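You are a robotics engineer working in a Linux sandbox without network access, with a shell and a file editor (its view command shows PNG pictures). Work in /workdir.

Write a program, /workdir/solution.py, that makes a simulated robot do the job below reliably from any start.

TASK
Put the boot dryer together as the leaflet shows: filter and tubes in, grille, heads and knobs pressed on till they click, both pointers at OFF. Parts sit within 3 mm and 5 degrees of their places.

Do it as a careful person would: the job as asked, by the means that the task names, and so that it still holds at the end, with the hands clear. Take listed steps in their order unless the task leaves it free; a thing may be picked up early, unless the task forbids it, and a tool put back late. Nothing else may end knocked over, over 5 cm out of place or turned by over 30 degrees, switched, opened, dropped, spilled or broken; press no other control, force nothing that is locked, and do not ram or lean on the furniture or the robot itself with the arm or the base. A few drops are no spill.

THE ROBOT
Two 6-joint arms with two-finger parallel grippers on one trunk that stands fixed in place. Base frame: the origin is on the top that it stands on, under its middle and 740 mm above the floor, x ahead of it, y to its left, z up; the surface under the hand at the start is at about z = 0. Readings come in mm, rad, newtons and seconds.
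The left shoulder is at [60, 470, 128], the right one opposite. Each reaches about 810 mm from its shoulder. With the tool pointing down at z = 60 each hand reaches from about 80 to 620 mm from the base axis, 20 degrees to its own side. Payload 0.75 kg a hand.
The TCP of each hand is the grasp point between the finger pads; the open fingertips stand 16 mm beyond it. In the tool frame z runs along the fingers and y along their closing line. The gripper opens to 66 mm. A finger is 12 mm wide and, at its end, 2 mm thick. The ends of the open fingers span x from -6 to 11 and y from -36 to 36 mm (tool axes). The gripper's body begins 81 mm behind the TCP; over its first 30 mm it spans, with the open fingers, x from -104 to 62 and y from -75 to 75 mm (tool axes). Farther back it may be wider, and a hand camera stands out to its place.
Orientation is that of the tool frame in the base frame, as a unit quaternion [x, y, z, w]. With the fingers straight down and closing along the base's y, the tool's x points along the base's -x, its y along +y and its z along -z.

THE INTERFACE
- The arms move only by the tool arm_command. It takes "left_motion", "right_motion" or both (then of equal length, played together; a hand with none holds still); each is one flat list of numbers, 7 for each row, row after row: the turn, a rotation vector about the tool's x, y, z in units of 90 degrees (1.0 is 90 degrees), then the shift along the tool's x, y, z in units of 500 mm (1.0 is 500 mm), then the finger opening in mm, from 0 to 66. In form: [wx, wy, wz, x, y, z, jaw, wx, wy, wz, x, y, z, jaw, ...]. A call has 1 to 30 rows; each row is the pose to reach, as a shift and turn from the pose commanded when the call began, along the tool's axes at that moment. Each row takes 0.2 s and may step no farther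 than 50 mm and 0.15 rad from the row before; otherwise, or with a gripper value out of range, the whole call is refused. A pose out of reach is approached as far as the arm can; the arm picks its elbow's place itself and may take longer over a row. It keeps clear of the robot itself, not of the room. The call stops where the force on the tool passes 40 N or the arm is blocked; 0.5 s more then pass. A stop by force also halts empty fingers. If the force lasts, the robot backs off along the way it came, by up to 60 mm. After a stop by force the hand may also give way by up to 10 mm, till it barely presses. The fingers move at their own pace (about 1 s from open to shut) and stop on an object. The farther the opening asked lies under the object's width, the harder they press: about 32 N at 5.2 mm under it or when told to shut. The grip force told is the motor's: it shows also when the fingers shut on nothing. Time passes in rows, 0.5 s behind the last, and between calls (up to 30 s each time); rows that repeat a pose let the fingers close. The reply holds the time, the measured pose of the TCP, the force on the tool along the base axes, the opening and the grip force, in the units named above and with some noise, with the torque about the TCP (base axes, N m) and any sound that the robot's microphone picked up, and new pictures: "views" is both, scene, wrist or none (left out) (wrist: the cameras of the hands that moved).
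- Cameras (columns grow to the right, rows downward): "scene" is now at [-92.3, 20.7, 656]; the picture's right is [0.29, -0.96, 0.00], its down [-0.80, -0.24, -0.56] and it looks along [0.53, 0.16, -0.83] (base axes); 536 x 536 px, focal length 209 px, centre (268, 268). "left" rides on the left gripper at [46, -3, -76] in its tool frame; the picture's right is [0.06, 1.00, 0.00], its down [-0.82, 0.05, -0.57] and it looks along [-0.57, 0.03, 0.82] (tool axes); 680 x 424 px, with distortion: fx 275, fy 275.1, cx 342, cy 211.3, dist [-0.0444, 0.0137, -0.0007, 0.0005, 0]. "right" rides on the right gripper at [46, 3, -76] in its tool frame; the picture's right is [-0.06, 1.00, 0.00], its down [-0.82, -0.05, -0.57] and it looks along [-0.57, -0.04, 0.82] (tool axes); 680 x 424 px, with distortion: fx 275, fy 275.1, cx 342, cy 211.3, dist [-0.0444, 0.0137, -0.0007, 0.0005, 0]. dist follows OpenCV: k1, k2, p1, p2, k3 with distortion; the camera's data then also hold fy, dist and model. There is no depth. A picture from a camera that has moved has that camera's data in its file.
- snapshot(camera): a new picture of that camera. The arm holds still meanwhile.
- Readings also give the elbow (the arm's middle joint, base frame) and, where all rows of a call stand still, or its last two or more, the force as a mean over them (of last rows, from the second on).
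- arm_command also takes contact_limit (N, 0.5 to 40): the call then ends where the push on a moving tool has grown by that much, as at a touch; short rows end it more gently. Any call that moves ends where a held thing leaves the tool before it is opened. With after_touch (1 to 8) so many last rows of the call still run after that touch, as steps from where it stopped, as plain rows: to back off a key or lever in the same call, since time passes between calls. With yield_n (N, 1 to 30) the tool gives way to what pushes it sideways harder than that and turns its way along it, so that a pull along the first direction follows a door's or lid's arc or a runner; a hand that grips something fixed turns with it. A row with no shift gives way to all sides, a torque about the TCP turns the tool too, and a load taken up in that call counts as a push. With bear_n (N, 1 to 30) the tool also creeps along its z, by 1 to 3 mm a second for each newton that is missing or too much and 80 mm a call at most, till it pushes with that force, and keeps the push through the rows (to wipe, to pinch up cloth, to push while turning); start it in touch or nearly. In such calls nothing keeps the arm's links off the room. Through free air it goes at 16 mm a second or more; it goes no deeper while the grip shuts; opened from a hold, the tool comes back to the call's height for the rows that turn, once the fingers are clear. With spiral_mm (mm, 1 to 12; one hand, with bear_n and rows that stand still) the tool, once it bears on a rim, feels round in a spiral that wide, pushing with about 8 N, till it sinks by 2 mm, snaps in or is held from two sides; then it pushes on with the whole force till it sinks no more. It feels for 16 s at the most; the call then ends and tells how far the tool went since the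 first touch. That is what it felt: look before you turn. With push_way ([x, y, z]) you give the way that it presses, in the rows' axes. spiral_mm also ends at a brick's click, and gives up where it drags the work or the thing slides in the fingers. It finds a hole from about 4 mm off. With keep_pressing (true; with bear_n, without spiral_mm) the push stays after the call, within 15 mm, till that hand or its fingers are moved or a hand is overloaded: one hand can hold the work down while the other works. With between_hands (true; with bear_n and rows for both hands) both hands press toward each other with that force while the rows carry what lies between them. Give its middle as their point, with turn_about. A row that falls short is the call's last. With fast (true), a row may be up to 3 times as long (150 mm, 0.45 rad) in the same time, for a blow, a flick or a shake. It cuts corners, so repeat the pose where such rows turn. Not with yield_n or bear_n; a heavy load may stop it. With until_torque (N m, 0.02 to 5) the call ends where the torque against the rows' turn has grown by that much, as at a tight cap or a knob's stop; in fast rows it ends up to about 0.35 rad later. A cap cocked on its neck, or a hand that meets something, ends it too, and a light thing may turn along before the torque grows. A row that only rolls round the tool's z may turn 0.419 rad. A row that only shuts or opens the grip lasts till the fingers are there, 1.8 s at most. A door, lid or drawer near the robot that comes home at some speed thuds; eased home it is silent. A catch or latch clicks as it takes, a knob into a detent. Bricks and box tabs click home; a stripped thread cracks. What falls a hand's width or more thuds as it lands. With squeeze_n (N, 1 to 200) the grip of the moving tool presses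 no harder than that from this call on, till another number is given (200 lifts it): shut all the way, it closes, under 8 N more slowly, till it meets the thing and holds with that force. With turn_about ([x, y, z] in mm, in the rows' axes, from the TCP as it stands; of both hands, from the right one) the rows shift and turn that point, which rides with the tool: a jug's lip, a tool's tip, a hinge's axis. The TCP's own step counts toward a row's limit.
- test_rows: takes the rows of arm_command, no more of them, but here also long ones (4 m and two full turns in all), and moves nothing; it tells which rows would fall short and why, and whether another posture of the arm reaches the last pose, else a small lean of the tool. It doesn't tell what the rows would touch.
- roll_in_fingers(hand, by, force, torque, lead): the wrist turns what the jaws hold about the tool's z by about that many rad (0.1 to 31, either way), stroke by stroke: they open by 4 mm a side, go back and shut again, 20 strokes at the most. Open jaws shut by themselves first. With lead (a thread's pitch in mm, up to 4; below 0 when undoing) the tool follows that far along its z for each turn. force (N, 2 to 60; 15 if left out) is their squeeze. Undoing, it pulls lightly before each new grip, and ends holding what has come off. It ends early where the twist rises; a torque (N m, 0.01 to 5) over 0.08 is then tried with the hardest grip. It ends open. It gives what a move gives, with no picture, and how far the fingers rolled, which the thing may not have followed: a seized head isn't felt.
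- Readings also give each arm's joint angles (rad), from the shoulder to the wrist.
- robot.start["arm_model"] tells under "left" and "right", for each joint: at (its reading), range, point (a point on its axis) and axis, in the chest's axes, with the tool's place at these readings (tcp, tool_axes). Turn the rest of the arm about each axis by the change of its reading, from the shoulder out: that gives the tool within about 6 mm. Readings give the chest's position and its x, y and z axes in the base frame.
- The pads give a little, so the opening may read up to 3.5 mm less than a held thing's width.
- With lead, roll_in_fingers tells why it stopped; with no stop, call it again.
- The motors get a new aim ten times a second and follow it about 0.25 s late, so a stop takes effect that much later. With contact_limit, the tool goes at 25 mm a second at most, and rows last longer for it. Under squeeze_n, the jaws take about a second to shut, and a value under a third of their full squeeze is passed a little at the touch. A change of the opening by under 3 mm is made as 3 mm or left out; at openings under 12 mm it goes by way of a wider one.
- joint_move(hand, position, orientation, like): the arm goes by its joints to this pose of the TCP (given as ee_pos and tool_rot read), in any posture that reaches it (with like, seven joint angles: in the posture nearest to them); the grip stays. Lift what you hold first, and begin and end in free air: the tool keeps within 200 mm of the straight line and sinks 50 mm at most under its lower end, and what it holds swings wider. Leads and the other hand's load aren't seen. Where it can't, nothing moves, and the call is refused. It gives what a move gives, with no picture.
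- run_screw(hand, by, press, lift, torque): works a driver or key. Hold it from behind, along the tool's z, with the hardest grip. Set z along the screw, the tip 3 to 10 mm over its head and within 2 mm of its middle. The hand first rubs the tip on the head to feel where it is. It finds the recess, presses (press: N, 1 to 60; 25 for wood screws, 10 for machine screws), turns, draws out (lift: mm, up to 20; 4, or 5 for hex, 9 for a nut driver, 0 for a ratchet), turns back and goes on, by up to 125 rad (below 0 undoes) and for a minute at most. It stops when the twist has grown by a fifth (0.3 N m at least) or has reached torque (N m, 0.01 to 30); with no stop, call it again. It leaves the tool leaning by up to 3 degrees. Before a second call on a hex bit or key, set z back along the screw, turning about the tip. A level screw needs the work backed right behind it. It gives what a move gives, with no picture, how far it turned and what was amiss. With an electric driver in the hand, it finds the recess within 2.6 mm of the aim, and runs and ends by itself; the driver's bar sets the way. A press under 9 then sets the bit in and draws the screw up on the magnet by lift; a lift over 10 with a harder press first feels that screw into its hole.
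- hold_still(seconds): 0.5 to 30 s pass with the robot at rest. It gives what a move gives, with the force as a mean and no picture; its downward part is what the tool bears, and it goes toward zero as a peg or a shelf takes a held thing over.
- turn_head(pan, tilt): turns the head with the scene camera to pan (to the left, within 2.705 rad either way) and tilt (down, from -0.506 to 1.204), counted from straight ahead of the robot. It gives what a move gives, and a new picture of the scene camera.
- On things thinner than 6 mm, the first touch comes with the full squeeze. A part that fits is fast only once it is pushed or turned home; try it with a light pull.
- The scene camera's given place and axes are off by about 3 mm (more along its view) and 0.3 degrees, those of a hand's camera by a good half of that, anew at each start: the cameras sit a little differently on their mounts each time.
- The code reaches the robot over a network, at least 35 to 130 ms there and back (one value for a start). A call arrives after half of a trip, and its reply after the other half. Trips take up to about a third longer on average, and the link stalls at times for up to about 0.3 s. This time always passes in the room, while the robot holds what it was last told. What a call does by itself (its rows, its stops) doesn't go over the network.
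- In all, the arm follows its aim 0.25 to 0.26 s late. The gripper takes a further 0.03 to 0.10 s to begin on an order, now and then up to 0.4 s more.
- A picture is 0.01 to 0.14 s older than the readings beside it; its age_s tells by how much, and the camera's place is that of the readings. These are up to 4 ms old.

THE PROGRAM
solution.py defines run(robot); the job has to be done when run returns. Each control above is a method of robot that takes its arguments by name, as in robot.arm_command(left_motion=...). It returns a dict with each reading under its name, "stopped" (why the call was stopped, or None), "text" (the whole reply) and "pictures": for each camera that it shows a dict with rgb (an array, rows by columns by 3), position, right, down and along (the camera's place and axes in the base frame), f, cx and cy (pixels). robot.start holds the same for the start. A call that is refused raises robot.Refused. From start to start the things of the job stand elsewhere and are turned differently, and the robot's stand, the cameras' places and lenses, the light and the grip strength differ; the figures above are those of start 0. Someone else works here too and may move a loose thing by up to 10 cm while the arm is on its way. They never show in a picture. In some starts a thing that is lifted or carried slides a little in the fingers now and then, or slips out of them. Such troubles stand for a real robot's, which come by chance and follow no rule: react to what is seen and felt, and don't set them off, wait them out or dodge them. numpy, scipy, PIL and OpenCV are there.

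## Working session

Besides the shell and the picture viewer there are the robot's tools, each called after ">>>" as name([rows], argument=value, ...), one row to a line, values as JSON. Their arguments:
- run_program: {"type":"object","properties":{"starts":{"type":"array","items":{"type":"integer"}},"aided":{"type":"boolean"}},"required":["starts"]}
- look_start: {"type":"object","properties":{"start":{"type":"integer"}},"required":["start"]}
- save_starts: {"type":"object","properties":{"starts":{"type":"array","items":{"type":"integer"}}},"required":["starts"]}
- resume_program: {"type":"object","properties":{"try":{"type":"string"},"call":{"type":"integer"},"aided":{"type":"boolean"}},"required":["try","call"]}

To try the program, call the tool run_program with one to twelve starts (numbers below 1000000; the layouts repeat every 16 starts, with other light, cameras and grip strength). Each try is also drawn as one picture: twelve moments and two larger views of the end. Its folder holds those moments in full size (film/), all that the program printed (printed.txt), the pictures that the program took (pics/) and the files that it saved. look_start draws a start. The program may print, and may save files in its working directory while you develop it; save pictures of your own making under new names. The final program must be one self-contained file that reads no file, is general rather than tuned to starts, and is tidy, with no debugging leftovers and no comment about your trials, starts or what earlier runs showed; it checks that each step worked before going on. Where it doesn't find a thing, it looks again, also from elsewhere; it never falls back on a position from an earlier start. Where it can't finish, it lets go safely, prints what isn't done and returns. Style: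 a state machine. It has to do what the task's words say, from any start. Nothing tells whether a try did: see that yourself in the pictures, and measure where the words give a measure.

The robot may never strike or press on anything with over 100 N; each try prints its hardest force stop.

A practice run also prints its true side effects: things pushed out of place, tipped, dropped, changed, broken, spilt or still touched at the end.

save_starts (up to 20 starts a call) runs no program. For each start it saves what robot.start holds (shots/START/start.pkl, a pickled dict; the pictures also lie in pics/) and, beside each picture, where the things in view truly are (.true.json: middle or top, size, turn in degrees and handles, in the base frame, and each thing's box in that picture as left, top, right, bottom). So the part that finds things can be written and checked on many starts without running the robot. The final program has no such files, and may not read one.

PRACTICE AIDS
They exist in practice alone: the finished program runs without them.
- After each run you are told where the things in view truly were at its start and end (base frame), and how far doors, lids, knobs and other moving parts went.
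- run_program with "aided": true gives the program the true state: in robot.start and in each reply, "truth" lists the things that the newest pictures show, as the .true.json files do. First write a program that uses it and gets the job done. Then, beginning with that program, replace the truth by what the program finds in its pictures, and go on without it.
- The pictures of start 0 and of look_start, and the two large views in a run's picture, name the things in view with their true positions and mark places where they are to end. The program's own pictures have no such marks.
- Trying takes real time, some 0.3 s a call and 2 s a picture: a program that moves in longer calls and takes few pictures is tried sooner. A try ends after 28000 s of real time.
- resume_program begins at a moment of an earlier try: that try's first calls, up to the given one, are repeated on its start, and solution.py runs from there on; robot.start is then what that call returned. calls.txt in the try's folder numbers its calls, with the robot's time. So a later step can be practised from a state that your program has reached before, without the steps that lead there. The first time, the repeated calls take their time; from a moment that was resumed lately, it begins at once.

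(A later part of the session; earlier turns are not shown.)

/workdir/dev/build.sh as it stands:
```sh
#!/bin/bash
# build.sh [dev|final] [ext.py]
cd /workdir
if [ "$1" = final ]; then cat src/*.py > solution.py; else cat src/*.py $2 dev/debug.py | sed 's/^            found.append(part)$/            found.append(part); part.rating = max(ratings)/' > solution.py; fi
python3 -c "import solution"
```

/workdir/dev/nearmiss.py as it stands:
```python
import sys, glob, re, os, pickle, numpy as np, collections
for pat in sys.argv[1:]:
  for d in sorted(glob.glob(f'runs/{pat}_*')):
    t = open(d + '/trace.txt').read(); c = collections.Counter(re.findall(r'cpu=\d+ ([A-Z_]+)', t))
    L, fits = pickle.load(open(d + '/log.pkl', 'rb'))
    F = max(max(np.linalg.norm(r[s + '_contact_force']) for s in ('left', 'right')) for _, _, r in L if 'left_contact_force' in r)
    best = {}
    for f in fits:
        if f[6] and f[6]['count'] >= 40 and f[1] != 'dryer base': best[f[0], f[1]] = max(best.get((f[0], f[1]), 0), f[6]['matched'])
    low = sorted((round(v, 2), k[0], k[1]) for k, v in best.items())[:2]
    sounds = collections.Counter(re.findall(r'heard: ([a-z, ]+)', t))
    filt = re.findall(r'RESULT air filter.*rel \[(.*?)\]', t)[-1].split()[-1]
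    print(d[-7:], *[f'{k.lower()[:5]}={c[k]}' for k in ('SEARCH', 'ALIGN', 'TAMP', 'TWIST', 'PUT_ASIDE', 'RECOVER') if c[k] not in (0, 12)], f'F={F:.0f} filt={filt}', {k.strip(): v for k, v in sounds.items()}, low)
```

>>> run_program(starts=[557,558,559,560,561,562,563,564,565,566,567,568])

```text
start 557: the program ran to its end; ended at 916 s after 594 calls; force stops 0; side effects: none; picture: runs/079_start557/film.png
truly, at the start (base frame, mm): dryer base middle [431.0, 14.0, 44.0], turned -89.0 degrees; air filter middle [199.0, 273.0, 11.0], turned -50.0 degrees; boot tube middle [429.0, 462.0, 83.0], turned -173.0 degrees; boot tube middle [422.0, 335.0, 83.0], turned -27.0 degrees; glove tube middle [291.0, 298.0, 55.0], turned -25.0 degrees; glove tube middle [455.0, 231.0, 55.0], turned -130.0 degrees; filter grille middle [181.0, 90.0, 14.0], turned -15.0 degrees; heat knob middle [216.0, -137.0, 11.0], turned 64.0 degrees; timer knob middle [285.0, -102.0, 11.0], turned -114.0 degrees; boot head middle [283.0, 102.0, 25.0], turned 77.0 degrees; boot head middle [221.0, 374.0, 25.0], turned -83.0 degrees; glove head middle [227.0, -246.0, 23.0], turned -126.0 degrees; glove head middle [285.0, -19.0, 23.0], turned -126.0 degrees; leaflet middle [664.0, -4.0, 133.0], turned -90.0 degrees
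truly, at the end (base frame, mm): dryer base middle [431.0, 14.0, 44.0], turned -89.0 degrees; air filter middle [395.0, 14.0, 77.0], turned -115.0 degrees; boot tube middle [475.0, 75.0, 149.0], turned 151.0 degrees; boot tube middle [478.0, -45.0, 149.0], turned 61.0 degrees; glove tube middle [439.0, -109.0, 121.0], turned -162.0 degrees; glove tube middle [434.0, 139.0, 121.0], turned 117.0 degrees; filter grille middle [395.0, 14.0, 80.0], turned -31.0 degrees; heat knob middle [384.0, 81.0, 77.0], turned -89.0 degrees; timer knob middle [387.0, -55.0, 77.0], turned -88.0 degrees; boot head middle [478.0, -45.0, 240.0], turned 83.0 degrees; boot head middle [475.0, 75.0, 240.0], turned 165.0 degrees; glove head middle [439.0, -109.0, 184.0], turned -125.0 degrees; glove head middle [434.0, 139.0, 183.0], turned -131.0 degrees
#594 The boot dryer is put together.
calls 594 cpu 65

start 558: the program ran to its end; ended at 871 s after 570 calls; force stops 0; side effects: none; picture: runs/079_start558/film.png
truly, at the start (base frame, mm): dryer base middle [400.0, 113.0, 44.0], turned -91.0 degrees; air filter middle [146.0, 269.0, 11.0], turned -97.0 degrees; boot tube middle [339.0, 413.0, 83.0], turned 56.0 degrees; boot tube middle [449.0, 338.0, 83.0], turned 1.0 degrees; glove tube middle [271.0, 383.0, 55.0], turned 73.0 degrees; glove tube middle [227.0, 198.0, 55.0], turned 58.0 degrees; filter grille middle [256.0, 80.0, 14.0], turned 88.0 degrees; heat knob middle [98.0, -40.0, 11.0], turned 77.0 degrees; timer knob middle [165.0, -117.0, 11.0], turned -167.0 degrees; boot head middle [78.0, 184.0, 25.0], turned -8.0 degrees; boot head middle [35.0, 273.0, 25.0], turned -93.0 degrees; glove head middle [214.0, -53.0, 23.0], turned 14.0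 degrees; glove head middle [124.0, 84.0, 23.0], turned -157.0 degrees
truly, at the end (base frame, mm): dryer base middle [400.0, 113.0, 44.0], turned -91.0 degrees; air filter middle [364.0, 114.0, 78.0], turned -176.0 degrees; boot tube middle [443.0, 52.0, 149.0], turned 38.0 degrees; boot tube middle [447.0, 172.0, 149.0], turned -32.0 degrees; glove tube middle [407.0, 237.0, 121.0], turned -17.0 degrees; glove tube middle [402.0, -11.0, 121.0], turned 72.0 degrees; filter grille middle [364.0, 114.0, 80.0], turned 58.0 degrees; heat knob middle [355.0, 182.0, 77.0], turned -91.0 degrees; timer knob middle [353.0, 46.0, 77.0], turned -91.0 degrees; boot head middle [443.0, 52.0, 240.0], turned 141.0 degrees; boot head middle [446.0, 172.0, 240.0], turned 80.0 degrees; glove head middle [407.0, 237.0, 184.0], turned 36.0 degrees; glove head middle [402.0, -11.0, 183.0], turned 152.0 degrees
#570 The boot dryer is put together.
calls 570 cpu 71

start 559: the program ran to its end; ended at 1077 s after 674 calls; force stops 0; side effects: none; picture: runs/079_start559/film.png
truly, at the start (base frame, mm): dryer base middle [412.0, 18.0, 44.0], turned -90.0 degrees; air filter middle [317.0, 239.0, 11.0], turned -54.0 degrees; boot tube middle [469.0, 414.0, 83.0], turned -72.0 degrees; boot tube middle [470.0, 285.0, 83.0], turned 84.0 degrees; glove tube middle [310.0, 327.0, 55.0], turned 49.0 degrees; glove tube middle [408.0, 250.0, 55.0], turned -84.0 degrees; filter grille middle [261.0, 33.0, 14.0], turned -78.0 degrees; heat knob middle [122.0, 28.0, 11.0], turned 43.0 degrees; timer knob middle [187.0, -72.0, 11.0], turned 17.0 degrees; boot head middle [201.0, 144.0, 25.0], turned -74.0 degrees; boot head middle [73.0, 276.0, 25.0], turned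 -114.0 degrees; glove head middle [79.0, -169.0, 23.0], turned 164.0 degrees; glove head middle [263.0, -63.0, 23.0], turned -139.0 degrees; leaflet middle [652.0, 142.0, 133.0], turned -87.0 degrees
truly, at the end (base frame, mm): dryer base middle [412.0, 18.0, 44.0], turned -90.0 degrees; air filter middle [375.0, 17.0, 77.0], turned 167.0 degrees; boot tube middle [457.0, -42.0, 149.0], turned 17.0 degrees; boot tube middle [457.0, 77.0, 149.0], turned 65.0 degrees; glove tube middle [416.0, -106.0, 121.0], turned -88.0 degrees; glove tube middle [417.0, 142.0, 121.0], turned -120.0 degrees; filter grille middle [376.0, 18.0, 80.0], turned -111.0 degrees; heat knob middle [366.0, 86.0, 77.0], turned -89.0 degrees; timer knob middle [365.0, -50.0, 77.0], turned -91.0 degrees; boot head middle [457.0, -42.0, 240.0], turned -128.0 degrees; boot head middle [457.0, 77.0, 240.0], turned 36.0 degrees; glove head middle [416.0, -106.0, 183.0], turned 121.0 degrees; glove head middle [416.0, 142.0, 183.0], turned -176.0 degrees
#674 The boot dryer is put together.
calls 674 cpu 86

start 560: the program ran to its end; ended at 927 s after 615 calls; force stops 0; side effects: none; picture: runs/079_start560/film.png
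truly, at the start (base frame, mm): dryer base middle [438.0, 13.0, 44.0], turned -92.0 degrees; air filter middle [209.0, 228.0, 11.0], turned 125.0 degrees; boot tube middle [352.0, 393.0, 83.0], turned 51.0 degrees; boot tube middle [412.0, 269.0, 83.0], turned 98.0 degrees; glove tube middle [326.0, 319.0, 55.0], turned -92.0 degrees; glove tube middle [293.0, 238.0, 55.0], turned -90.0 degrees; filter grille middle [257.0, -7.0, 14.0], turned -120.0 degrees; heat knob middle [304.0, -85.0, 11.0], turned 12.0 degrees; timer knob middle [272.0, -186.0, 11.0], turned -135.0 degrees; boot head middle [211.0, 138.0, 25.0], turned -123.0 degrees; boot head middle [271.0, 396.0, 25.0], turned 120.0 degrees; glove head middle [86.0, -184.0, 23.0], turned 52.0 degrees; glove head middle [125.0, -52.0, 23.0], turned 101.0 degrees; leaflet middle [655.0, 50.0, 133.0], turned -92.0 degrees
truly, at the end (base frame, mm): dryer base middle [438.0, 13.0, 44.0], turned -92.0 degrees; air filter middle [401.0, 15.0, 77.0], turned 92.0 degrees; boot tube middle [486.0, 71.0, 149.0], turned 13.0 degrees; boot tube middle [481.0, -49.0, 149.0], turned -165.0 degrees; glove tube middle [448.0, 136.0, 121.0], turned -167.0 degrees; glove tube middle [438.0, -111.0, 121.0], turned 136.0 degrees; filter grille middle [402.0, 14.0, 80.0], turned -140.0 degrees; heat knob middle [395.0, 83.0, 77.0], turned -94.0 degrees; timer knob middle [389.0, -53.0, 77.0], turned -92.0 degrees; boot head middle [481.0, -49.0, 240.0], turned -129.0 degrees; boot head middle [486.0, 71.0, 240.0], turned -163.0 degrees; glove head middle [438.0, -111.0, 183.0], turned 45.0 degrees; glove head middle [448.0, 136.0, 183.0], turned 146.0 degrees
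#615 The boot dryer is put together.
calls 615 cpu 61

start 561: the program ran to its end; ended at 807 s after 552 calls; force stops 0; side effects: none; picture: runs/079_start561/film.png
truly, at the start (base frame, mm): dryer base middle [260.0, 55.0, 44.0], turned -135.0 degrees; air filter middle [266.0, 369.0, 11.0], turned -117.0 degrees; boot tube middle [366.0, 536.0, 83.0], turned 61.0 degrees; boot tube middle [461.0, 244.0, 83.0], turned 43.0 degrees; glove tube middle [417.0, 341.0, 55.0], turned 66.0 degrees; glove tube middle [365.0, 308.0, 55.0], turned -159.0 degrees; filter grille middle [114.0, 152.0, 14.0], turned -44.0 degrees; heat knob middle [-31.0, 212.0, 11.0], turned -61.0 degrees; timer knob middle [-78.0, 147.0, 11.0], turned -2.0 degrees; boot head middle [185.0, 308.0, 25.0], turned -52.0 degrees; boot head middle [246.0, 496.0, 25.0], turned -4.0 degrees; glove head middle [-59.0, -147.0, 23.0], turned 107.0 degrees; glove head middle [51.0, 252.0, 23.0], turned 26.0 degrees; leaflet middle [531.0, -461.0, 133.0], turned 45.0 degrees
truly, at the end (base frame, mm): dryer base middle [260.0, 55.0, 44.0], turned -135.0 degrees; air filter middle [235.0, 81.0, 77.0], turned 121.0 degrees; boot tube middle [335.0, 66.0, 149.0], turned -1.0 degrees; boot tube middle [250.0, -19.0, 149.0], turned -8.0 degrees; glove tube middle [176.0, -36.0, 121.0], turned 15.0 degrees; glove tube middle [352.0, 139.0, 121.0], turned 152.0 degrees; filter grille middle [235.0, 81.0, 80.0], turned -23.0 degrees; heat knob middle [276.0, 136.0, 77.0], turned -135.0 degrees; timer knob middle [180.0, 40.0, 77.0], turned -135.0 degrees; boot head middle [335.0, 66.0, 240.0], turned -175.0 degrees; boot head middle [250.0, -19.0, 240.0], turned 161.0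 degrees; glove head middle [176.0, -36.0, 183.0], turned 45.0 degrees; glove head middle [352.0, 139.0, 183.0], turned 179.0 degrees; leaflet middle [531.0, -461.0, 133.0], turned 45.0 degrees
#552 The boot dryer is put together.
calls 552 cpu 62

start 562: the program ran to its end; ended at 844 s after 574 calls; force stops 0; side effects: none; picture: runs/079_start562/film.png
truly, at the start (base frame, mm): dryer base middle [441.0, 57.0, 44.0], turned -86.0 degrees; air filter middle [182.0, 279.0, 11.0], turned 13.0 degrees; boot tube middle [374.0, 430.0, 83.0], turned -67.0 degrees; boot tube middle [498.0, 292.0, 83.0], turned -99.0 degrees; glove tube middle [363.0, 337.0, 55.0], turned -31.0 degrees; glove tube middle [412.0, 275.0, 55.0], turned -64.0 degrees; filter grille middle [123.0, 61.0, 14.0], turned 107.0 degrees; heat knob middle [287.0, -127.0, 11.0], turned 146.0 degrees; timer knob middle [143.0, -41.0, 11.0], turned 176.0 degrees; boot head middle [287.0, 102.0, 25.0], turned -26.0 degrees; boot head middle [249.0, 402.0, 25.0], turned 57.0 degrees; glove head middle [261.0, -199.0, 23.0], turned 70.0 degrees; glove head middle [246.0, 25.0, 23.0], turned 88.0 degrees; leaflet middle [670.0, 43.0, 133.0], turned -89.0 degrees
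truly, at the end (base frame, mm): dryer base middle [441.0, 57.0, 44.0], turned -86.0 degrees; boot tube middle [481.0, 120.0, 149.0], turned -103.0 degrees; boot tube middle [489.0, 1.0, 149.0], turned -81.0 degrees; glove tube middle [454.0, -66.0, 121.0], turned -152.0 degrees; glove tube middle [437.0, 181.0, 121.0], turned -73.0 degrees; filter grille middle [405.0, 55.0, 80.0], turned 141.0 degrees; heat knob middle [390.0, 122.0, 77.0], turned -86.0 degrees; timer knob middle [400.0, -14.0, 77.0], turned -87.0 degrees; boot head middle [489.0, 1.0, 240.0], turned -7.0 degrees; boot head middle [481.0, 120.0, 240.0], turned -76.0 degrees; glove head middle [454.0, -66.0, 183.0], turned -171.0 degrees; glove head middle [437.0, 181.0, 183.0], turned 131.0 degrees
#574 The boot dryer is put together.
calls 574 cpu 58

start 563: the program ran to its end; ended at 962 s after 646 calls; force stops 0; side effects: none; picture: runs/079_start563/film.png
truly, at the start (base frame, mm): dryer base middle [409.0, 42.0, 44.0], turned -90.0 degrees; air filter middle [273.0, 184.0, 11.0], turned 108.0 degrees; boot tube middle [197.0, 471.0, 83.0], turned -168.0 degrees; boot tube middle [403.0, 245.0, 83.0], turned -102.0 degrees; glove tube middle [293.0, 434.0, 55.0], turned 82.0 degrees; glove tube middle [366.0, 322.0, 55.0], turned -41.0 degrees; filter grille middle [257.0, 58.0, 14.0], turned 30.0 degrees; heat knob middle [254.0, -43.0, 11.0], turned -75.0 degrees; timer knob middle [202.0, -159.0, 11.0], turned -122.0 degrees; boot head middle [155.0, 211.0, 25.0], turned -72.0 degrees; boot head middle [254.0, 303.0, 25.0], turned -47.0 degrees; glove head middle [172.0, -240.0, 23.0], turned -52.0 degrees; glove head middle [160.0, 13.0, 23.0], turned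 -77.0 degrees; leaflet middle [641.0, 123.0, 133.0], turned -96.0 degrees
truly, at the end (base frame, mm): dryer base middle [409.0, 42.0, 44.0], turned -90.0 degrees; air filter middle [373.0, 42.0, 77.0], turned 78.0 degrees; boot tube middle [453.0, 103.0, 149.0], turned -95.0 degrees; boot tube middle [454.0, -17.0, 149.0], turned -71.0 degrees; glove tube middle [415.0, -82.0, 121.0], turned -84.0 degrees; glove tube middle [413.0, 167.0, 121.0], turned -90.0 degrees; filter grille middle [373.0, 42.0, 80.0], turned 36.0 degrees; heat knob middle [362.0, 110.0, 77.0], turned -89.0 degrees; timer knob middle [363.0, -26.0, 77.0], turned -91.0 degrees; boot head middle [455.0, -17.0, 240.0], turned -114.0 degrees; boot head middle [453.0, 103.0, 240.0], turned -161.0 degrees; glove head middle [414.0, -82.0, 183.0], turned 54.0 degrees; glove head middle [413.0, 167.0, 183.0], turned -49.0 degrees
#163 take: the timer knob isn't where it was
#646 The boot dryer is put together.
calls 646 cpu 80

start 564: the program ran to its end; ended at 920 s after 639 calls; force stops 0; side effects: none; picture: runs/079_start564/film.png
truly, at the start (base frame, mm): dryer base middle [432.0, 11.0, 44.0], turned -84.0 degrees; air filter middle [133.0, 246.0, 11.0], turned 25.0 degrees; boot tube middle [294.0, 461.0, 83.0], turned 109.0 degrees; boot tube middle [522.0, 313.0, 83.0], turned 80.0 degrees; glove tube middle [364.0, 336.0, 55.0], turned 16.0 degrees; glove tube middle [287.0, 258.0, 55.0], turned -5.0 degrees; filter grille middle [180.0, 57.0, 14.0], turned -147.0 degrees; heat knob middle [230.0, -156.0, 11.0], turned -29.0 degrees; timer knob middle [230.0, -260.0, 11.0], turned 176.0 degrees; boot head middle [279.0, 168.0, 25.0], turned -91.0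 degrees; boot head middle [217.0, 318.0, 25.0], turned 156.0 degrees; glove head middle [49.0, -157.0, 23.0], turned -119.0 degrees; glove head middle [227.0, -31.0, 23.0], turned 169.0 degrees; leaflet middle [658.0, -47.0, 133.0], turned -89.0 degrees
truly, at the end (base frame, mm): dryer base middle [432.0, 11.0, 44.0], turned -84.0 degrees; air filter middle [396.0, 7.0, 77.0], turned 168.0 degrees; boot tube middle [482.0, -45.0, 149.0], turned 168.0 degrees; boot tube middle [471.0, 74.0, 149.0], turned 56.0 degrees; glove tube middle [424.0, 134.0, 121.0], turned -1.0 degrees; glove tube middle [449.0, -112.0, 121.0], turned 98.0 degrees; filter grille middle [396.0, 7.0, 80.0], turned -160.0 degrees; heat knob middle [379.0, 74.0, 77.0], turned -85.0 degrees; timer knob middle [393.0, -62.0, 77.0], turned -85.0 degrees; boot head middle [482.0, -45.0, 240.0], turned -93.0 degrees; boot head middle [471.0, 74.0, 240.0], turned 47.0 degrees; glove head middle [449.0, -112.0, 183.0], turned 72.0 degrees; glove head middle [424.0, 134.0, 183.0], turned -156.0 degrees
#639 The boot dryer is put together.
calls 639 cpu 61

start 565: the program ran to its end; ended at 1027 s after 654 calls; force stops 0; side effects: none; picture: runs/079_start565/film.png
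truly, at the start (base frame, mm): dryer base middle [407.0, 2.0, 44.0], turned 92.0 degrees; air filter middle [194.0, 235.0, 11.0], turned -54.0 degrees; boot tube middle [217.0, 364.0, 83.0], turned 97.0 degrees; boot tube middle [406.0, 273.0, 83.0], turned 121.0 degrees; glove tube middle [259.0, 282.0, 55.0], turned 87.0 degrees; glove tube middle [223.0, 150.0, 55.0], turned 145.0 degrees; filter grille middle [241.0, 43.0, 14.0], turned 14.0 degrees; heat knob middle [167.0, -105.0, 11.0], turned -76.0 degrees; timer knob middle [234.0, -127.0, 11.0], turned -162.0 degrees; boot head middle [144.0, -26.0, 25.0], turned -56.0 degrees; boot head middle [101.0, 256.0, 25.0], turned -42.0 degrees; glove head middle [116.0, -216.0, 23.0], turned 177.0 degrees; glove head middle [235.0, -66.0, 23.0], turned 10.0 degrees; leaflet middle [622.0, -57.0, 133.0], turned -88.0 degrees
truly, at the end (base frame, mm): dryer base middle [407.0, 2.0, 44.0], turned 92.0 degrees; air filter middle [443.0, 4.0, 77.0], turned -86.0 degrees; boot tube middle [365.0, -60.0, 149.0], turned -139.0 degrees; boot tube middle [360.0, 61.0, 149.0], turned 82.0 degrees; glove tube middle [398.0, 126.0, 121.0], turned -49.0 degrees; glove tube middle [407.0, -122.0, 121.0], turned 123.0 degrees; filter grille middle [443.0, 3.0, 80.0], turned 10.0 degrees; heat knob middle [456.0, -64.0, 77.0], turned 91.0 degrees; timer knob middle [451.0, 72.0, 77.0], turned 91.0 degrees; boot head middle [365.0, -60.0, 240.0], turned -70.0 degrees; boot head middle [360.0, 61.0, 240.0], turned 111.0 degrees; glove head middle [407.0, -122.0, 183.0], turned -177.0 degrees; glove head middle [398.0, 126.0, 184.0], turned 4.0 degrees
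#654 The boot dryer is put together.
calls 654 cpu 68

start 566: the program ran to its end; ended at 1012 s after 638 calls; force stops 0; side effects: none; picture: runs/079_start566/film.png
truly, at the start (base frame, mm): dryer base middle [431.0, 46.0, 44.0], turned -90.0 degrees; air filter middle [236.0, 188.0, 11.0], turned -54.0 degrees; boot tube middle [315.0, 479.0, 83.0], turned -80.0 degrees; boot tube middle [380.0, 303.0, 83.0], turned -79.0 degrees; glove tube middle [268.0, 329.0, 55.0], turned 137.0 degrees; glove tube middle [166.0, 188.0, 55.0], turned 46.0 degrees; filter grille middle [254.0, 37.0, 14.0], turned -111.0 degrees; heat knob middle [121.0, 26.0, 11.0], turned 163.0 degrees; timer knob middle [163.0, -108.0, 11.0], turned 40.0 degrees; boot head middle [129.0, 108.0, 25.0], turned -120.0 degrees; boot head middle [157.0, 315.0, 25.0], turned -49.0 degrees; glove head middle [262.0, -178.0, 23.0], turned -118.0 degrees; glove head middle [276.0, -93.0, 23.0], turned -62.0 degrees; leaflet middle [641.0, 70.0, 133.0], turned -89.0 degrees
truly, at the end (base frame, mm): dryer base middle [431.0, 46.0, 44.0], turned -90.0 degrees; air filter middle [394.0, 47.0, 77.0], turned 60.0 degrees; boot tube middle [475.0, -14.0, 149.0], turned 173.0 degrees; boot tube middle [476.0, 106.0, 149.0], turned -98.0 degrees; glove tube middle [436.0, 170.0, 121.0], turned 126.0 degrees; glove tube middle [435.0, -78.0, 121.0], turned 7.0 degrees; filter grille middle [395.0, 46.0, 80.0], turned -105.0 degrees; heat knob middle [385.0, 114.0, 77.0], turned -91.0 degrees; timer knob middle [384.0, -22.0, 77.0], turned -91.0 degrees; boot head middle [475.0, -14.0, 240.0], turned 138.0 degrees; boot head middle [476.0, 106.0, 240.0], turned 77.0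 degrees; glove head middle [435.0, -78.0, 183.0], turned -175.0 degrees; glove head middle [436.0, 170.0, 183.0], turned -56.0 degrees
#351 lift: the fingers are empty
#638 The boot dryer is put together.
calls 638 cpu 74

start 567: the program ran to its end; ended at 813 s after 547 calls; force stops 0; side effects: none; picture: runs/079_start567/film.png
truly, at the start (base frame, mm): dryer base middle [253.0, 66.0, 44.0], turned -128.0 degrees; air filter middle [294.0, 334.0, 11.0], turned 39.0 degrees; boot tube middle [543.0, 462.0, 83.0], turned 177.0 degrees; boot tube middle [422.0, 223.0, 83.0], turned -154.0 degrees; glove tube middle [357.0, 264.0, 55.0], turned 74.0 degrees; glove tube middle [363.0, 371.0, 55.0], turned 85.0 degrees; filter grille middle [130.0, 242.0, 14.0], turned -138.0 degrees; heat knob middle [32.0, 93.0, 11.0], turned -176.0 degrees; timer knob middle [-25.0, 202.0, 11.0], turned 143.0 degrees; boot head middle [189.0, 297.0, 25.0], turned -124.0 degrees; boot head middle [350.0, 492.0, 25.0], turned -144.0 degrees; glove head middle [-95.0, 146.0, 23.0], turned -128.0 degrees; glove head middle [52.0, 182.0, 23.0], turned -133.0 degrees; leaflet middle [531.0, -461.0, 133.0], turned 45.0 degrees
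truly, at the end (base frame, mm): dryer base middle [253.0, 66.0, 44.0], turned -128.0 degrees; air filter middle [224.0, 89.0, 77.0], turned -30.0 degrees; boot tube middle [252.0, -9.0, 149.0], turned 103.0 degrees; boot tube middle [325.0, 87.0, 149.0], turned -176.0 degrees; glove tube middle [181.0, -35.0, 121.0], turned 26.0 degrees; glove tube middle [332.0, 162.0, 121.0], turned 57.0 degrees; filter grille middle [224.0, 88.0, 80.0], turned 145.0 degrees; heat knob middle [258.0, 148.0, 77.0], turned -126.0 degrees; timer knob middle [175.0, 41.0, 77.0], turned -128.0 degrees; boot head middle [252.0, -9.0, 240.0], turned -13.0 degrees; boot head middle [325.0, 87.0, 240.0], turned 145.0 degrees; glove head middle [333.0, 161.0, 184.0], turned -65.0 degrees; glove head middle [181.0, -36.0, 184.0], turned -165.0 degrees; leaflet middle [531.0, -461.0, 133.0], turned 45.0 degrees
#547 The boot dryer is put together.
calls 547 cpu 60

start 568: the program ran to its end; ended at 898 s after 611 calls; force stops 0; side effects: none; picture: runs/079_start568/film.png
truly, at the start (base frame, mm): dryer base middle [372.0, 100.0, 44.0], turned -82.0 degrees; air filter middle [63.0, 226.0, 11.0], turned -128.0 degrees; boot tube middle [258.0, 341.0, 20.0], turned -145.0 degrees; boot tube middle [433.0, 339.0, 83.0], turned 18.0 degrees; glove tube middle [324.0, 438.0, 16.0], turned -67.0 degrees; glove tube middle [364.0, 355.0, 55.0], turned -80.0 degrees; filter grille middle [81.0, 70.0, 14.0], turned -91.0 degrees; heat knob middle [121.0, -49.0, 11.0], turned -71.0 degrees; timer knob middle [215.0, -61.0, 11.0], turned 21.0 degrees; boot head middle [212.0, 236.0, 25.0], turned -80.0 degrees; boot head middle [215.0, 316.0, 25.0], turned -2.0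 degrees; glove head middle [215.0, -221.0, 23.0], turned -143.0 degrees; glove head middle [201.0, 136.0, 23.0], turned 172.0 degrees
truly, at the end (base frame, mm): dryer base middle [372.0, 100.0, 44.0], turned -82.0 degrees; boot tube middle [425.0, 46.0, 149.0], turned -107.0 degrees; boot tube middle [409.0, 165.0, 149.0], turned -14.0 degrees; glove tube middle [394.0, -22.0, 121.0], turned -44.0 degrees; glove tube middle [361.0, 223.0, 121.0], turned -90.0 degrees; filter grille middle [337.0, 95.0, 80.0], turned -54.0 degrees; heat knob middle [318.0, 161.0, 77.0], turned -80.0 degrees; timer knob middle [336.0, 26.0, 77.0], turned -84.0 degrees; boot head middle [425.0, 46.0, 240.0], turned -162.0 degrees; boot head middle [409.0, 165.0, 240.0], turned 94.0 degrees; glove head middle [394.0, -22.0, 183.0], turned 87.0 degrees; glove head middle [362.0, 223.0, 184.0], turned -175.0 degrees
#611 The boot dryer is put together.
calls 611 cpu 77
```

```bash
cd /workdir && dev/build.sh final && python3 dev/lint.py && cmp solution.py /tmp/final_v6.py && echo same; python3 dev/headstats.py 079 | tail -15 | cut -c1-120; python3 dev/nearmiss.py 079 | cut -c1-150; grep -n "#" solution.py | cut -c1-150; grep -n -i -E "open\(|pickle|truth|print\(|import " solution.py
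```

```text
[]
same
[2.1 5.  5.3] {'run': '079_start568', 'n': 486, 'side': 'right', 'kind': 'glove head', 'tilt': '30'}
[2.  3.4 3.1] {'run': '079_start557', 'n': 464, 'side': 'right', 'kind': 'glove head', 'tilt': '20'}
[2.  6.5 3.7] {'run': '079_start566', 'n': 551, 'side': 'left', 'kind': 'boot head', 'tilt': '30'}
[1.7 3.  3.8] {'run': '079_start559', 'n': 505, 'side': 'right', 'kind': 'glove head', 'tilt': '10'}
[1.6 4.5 4.1] {'run': '079_start563', 'n': 479, 'side': 'left', 'kind': 'glove head', 'tilt': '10'}
[1.6 4.8 3.2] {'run': '079_start562', 'n': 446, 'side': 'right', 'kind': 'glove head', 'tilt': '30'}
[1.6 4.8 2.9] {'run': '079_start563', 'n': 522, 'side': 'right', 'kind': 'glove head', 'tilt': '20'}
[1.5 5.5 3.9] {'run': '079_start557', 'n': 560, 'side': 'left', 'kind': 'boot head', 'tilt': '37'}
[1.4 3.3 4. ] {'run': '079_start565', 'n': 572, 'side': 'right', 'kind': 'boot head', 'tilt': '20'}
[1.3 5.1 4.4] {'run': '079_start557', 'n': 516, 'side': 'right', 'kind': 'boot head', 'tilt': '44'}
[1.3 3.7 3.6] {'run': '079_start566', 'n': 467, 'side': 'left', 'kind': 'glove head', 'tilt': '20'}
left glove head 13 [0.6 1.3 3.8 5.  3.6 4.3]
left boot head 16 [0.8 2.3 5.6 6.6 4.  5.6]
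right glove head 11 [1.3 2.  4.  4.8 3.3 5.2]
right boot head 8 [0.7 2.4 5.  6.6 3.9 4.4]
tart557 tamp=1 twist=1 F=25 filt=-0.3 {'snap': 7} [(0.48, 510, 'boot tube'), (0.57, 298, 'glove tube')]
tart558 tamp=1 F=23 filt=0.3 {'snap': 7} [(0.62, 199, 'glove tube'), (0.62, 221, 'glove tube')]
tart559 searc=2 align=13 tamp=1 F=26 filt=-0.6 {'snap': 7} [(0.65, 351, 'glove tube'), (0.67, 357, 'glove tube')]
tart560 tamp=1 twist=1 F=27 filt=-0.8 {'snap': 7} [(0.6, 315, 'glove tube'), (0.61, 311, 'glove tube')]
tart561 tamp=1 F=24 filt=-0.4 {'snap': 7} [(0.67, 103, 'heat knob'), (0.69, 151, 'timer knob')]
tart562 tamp=1 F=23 filt=-0.6 {'snap': 7} [(0.67, 270, 'glove tube'), (0.69, 532, 'boot tube')]
tart563 searc=1 align=13 tamp=1 recov=1 F=23 filt=-0. {'snap': 7} [(0, 163, 'timer knob'), (0.61, 332, 'glove tube')]
tart564 align=14 tamp=1 F=23 filt=-0.5 {'snap': 7} [(0.62, 307, 'glove tube'), (0.68, 595, 'boot tube')]
tart565 searc=1 twist=2 F=26 filt=-0.8 {'snap': 7} [(0.74, 316, 'glove tube'), (0.77, 195, 'timer knob')]
tart566 searc=1 tamp=1 recov=1 F=25 filt=-0.8 {'snap': 7} [(0.7, 593, 'boot tube'), (0.71, 154, 'timer knob')]
tart567 tamp=1 F=26 filt=-0.3 {'snap': 7} [(0.67, 144, 'timer knob'), (0.7, 507, 'boot tube')]
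tart568 align=14 tamp=1 put_a=1 F=26 filt=0.1 {'snap': 7} [(0.6, 295, 'glove tube'), (0.6, 299, 'glove tube')]
20:# ---------------------------------------------------------------- poses
98:# ---------------------------------------------------------------- arm kinematics
156:# ---------------------------------------------------------------- the things of the job
346:# ---------------------------------------------------------------- pictures
580:# ---------------------------------------------------------------- finding things
873:# ---------------------------------------------------------------- where the hands truly are
954:# ---------------------------------------------------------------- moving an arm
1121:# ---------------------------------------------------------------- planning
1404:# ---------------------------------------------------------------- what is on the table
1569:# ---------------------------------------------------------------- the job
1607:    # ------------------------------------------------------------ helpers
1803:    # ------------------------------------------------------------ states
5:import contextlib
6:import copy
7:import itertools
8:import math
9:import re
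10:from dataclasses import dataclass
12:import cv2
13:import numpy as np
14:from scipy.spatial.transform import Rotation
1594:                print(f"{state.__name__}: {trouble}")
1605:        print("Not done: " + ", ".join(undone) if undone else "The boot dryer is put together.")
```

```bash
cd /workdir && sed -n 300,425p src/h_job.py
```

```text
        bench, planner = self.bench, self.planner
        pending = [step for step in bench.steps if not step.part or not self.at_off(step)]
        if not pending:
            return self.check_over
        self.rounds += 1
        if self.rounds > 4 * self.SETBACKS:
            return self.give_up
        self.aside, self.tamps, self.misses = None, 0, 0
        planner.whim, planner.daring = 0.7 * max(self.setbacks - 1, 0), min(2.0 * max(self.setbacks - 1, 0), 6)
        pending.sort(key=lambda step: bool(step.part) and not step.part.aimed)
        if pending[0].part:
            pairs = [(pending[0].part, pending[0])]
        else:
            pairs = [(part, step) for step in pending if step.kind is pending[0].kind
                     for part in bench.loose if part.kind is step.kind]
        if not pairs:
            self.unfound = 0
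            raise Hindered(f"no {pending[0].kind.name} is to be seen")
        for part, _ in pairs:
            if part.kind.marks and lean(part.pose) > 40 * DEG and not part.inspected:
                self.part = part
                return self.inspect
        grasp, self.part, self.step = self.best_pair(pairs)
        if not grasp:
            grasp, self.aside, self.part, self.step = self.make_way(pairs)
        self.arm, self.tool = grasp.arm, grasp.tool
        return self.approach

    def best_pair(self, pairs):
        """The grasp, part and step that are easiest, counting what that leaves for the other part of a pair."""
        plans = [(self.planner.grasp(part, self.next_pose(step)), part, step) for part, step in pairs]

        def cost(plan):
            left = [min(grasp.cost, 25) if grasp else 25 for grasp, part, step in plans
                    if part is not plan[1] and step is not plan[2]]
            return plan[0].cost + 0.9 * min(left, default=0) if plan[0] else np.inf

        return min(plans, key=cost)

    def next_pose(self, step):
        """Where the step's part goes next: to its seat or, if it is a knob that sits there, some way toward OFF."""
        if step.part:
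            return step.part.pose @ spin(2, -np.clip(heading(step.sits), -48 * DEG, 48 * DEG))
        return self.bench.goal(step)

    def make_way(self, pairs):
        """A grasp that puts a part aside: one of the wanted parts, to be gripped anew, or else a neighbour of one."""
        loose = self.bench.loose
        for part, step in pairs:
            plan = part in loose and self.planner.relay(part, self.bench.goal(step))
            if plan:
                return *plan, part, step
        for part, step in pairs:
            distances = {other: thing_distance(apply(other.pose, other.kind.height / 2 * UP), part) for other in loose}
            near = [other for other in sorted(loose, key=distances.get) if other is not part and distances[other] < 170]
            for others in [[other] for other in near] + [near]:
                if self.planner.blocked_by(part, self.next_pose(step), others):
                    for other in others:
                        plan = self.planner.clear_away(other, part)
                        if plan:
                            return *plan, other, step
        raise Hindered(f"the {pairs[0][0].kind.name} can't be gripped")

    def inspect(self):
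        """Looks at an end of a part that has fallen over, to tell its top from its foot."""
        part = self.part
        part.inspected, middle = True, (part.pose @ part.kind.middle)[:3, 3]
        poses = np.array([shift(*middle) @ spin(2, bearing * DEG) @ shift(x, 0, z) @ spin(1, math.pi - tilt * DEG)
                          for bearing, tilt, x, z in grid(range(0, 360, 20), (15, 30, 45), (0, 35), (55, 90, 130))])
        for arm in sorted(self.arms, key=lambda arm: np.linalg.norm(arm.kinematics.shoulder - middle)):
            end_on = np.abs(unit((poses @ arm.mount)[:, :3, 3] - middle) @ part.pose[:3, 2])
            pose = self.viewpoint(arm, part, poses[end_on > 0.5], 4 * (1 - end_on[end_on > 0.5]))
            if pose is not None:
                self.look_at_part(arm, pose, margin=0)
                break
        return self.choose

    def look_at_part(self, arm, pose, margin):
        """Brings a hand to the pose and finds how the part lies: its place, its ends and its pointer."""
        part, bench = self.part, self.bench
        self.park(keep=arm)
        self.calibration.watch("part", part, doubt_about(part, 4, 0.06))
        self.go(arm, pose)
        view = arm.look()
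        if not bench.observe(arm, view, "part"):
            bench.lose(part)
            raise Hindered(f"the {part.kind.name} isn't where it was")
        if right_way_round(view, part) < -margin:
            part.pose, part.aimed = part.pose @ part.kind.flip, False
            self.calibration.watch("part", part, doubt_about(part, 2, 0.03))
        if part.kind.pointer and lean(part.pose) < 40 * DEG:
            self.read_pointer(view, part)

    def approach(self):
        """Brings the hand before the part and checks that it is there and how it is turned."""
        arm, part, bench = self.arm, self.part, self.bench
        expected, aimed, dryer = part.pose, part.aimed, bench.dryer.pose[:3, 3]
        self.open_up(part.pose @ self.tool, Planner.STANDOFF)
        self.look_at_part(arm, part.pose @ self.tool @ shift(z=-Planner.STANDOFF), margin=15)
        if part is self.step.part:
            self.step.sits = spin(2, heading(inverse(bench.goal(self.step)) @ part.pose))
        bench.find_fixtures(bench.scene())
        if np.linalg.norm(bench.dryer.pose[:3, 3] - dryer) > 10:
            raise Hindered("the dryer has been moved")
        for step in bench.steps:
            if step.kind is part.kind and part in bench.loose and not step.part and bench.host(step):
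                if self.entered(step, inverse(bench.goal(step)) @ part.pose):
                    self.step, arm.clicked = step, False
                    return self.verify
        turned = part.aimed > aimed or np.linalg.norm(to_twist(inverse(expected) @ part.pose)[3:]) > 12 * DEG
        cramped = self.planner.pick_costs(arm, part, self.tool[None], slack=3.0)[0] == np.inf
        return self.choose if turned or cramped else self.take

    def take(self):
        """Closes in on the part and grips it."""
        arm, part = self.arm, self.part
        arm.move(part.pose @ self.tool @ shift(z=-34))
        if not self.bench.observe(arm, arm.look(), "part"):
            raise Hindered(f"the {part.kind.name} isn't where it was")
        pose = part.pose @ self.tool
        arm.settle(pose @ shift(z=-27), PAD * UP, 1.5, tries=2)
        arm.move(pose @ shift(z=-10), step=10)
        arm.settle(pose, PAD * UP, 1.2, tries=3)
        arm.set_jaw(0)
        if abs(arm.gap - (2 * part.kind.radius - 1.5)) > 4:
            raise Hindered(f"the fingers haven't closed on the {part.kind.name}")
```

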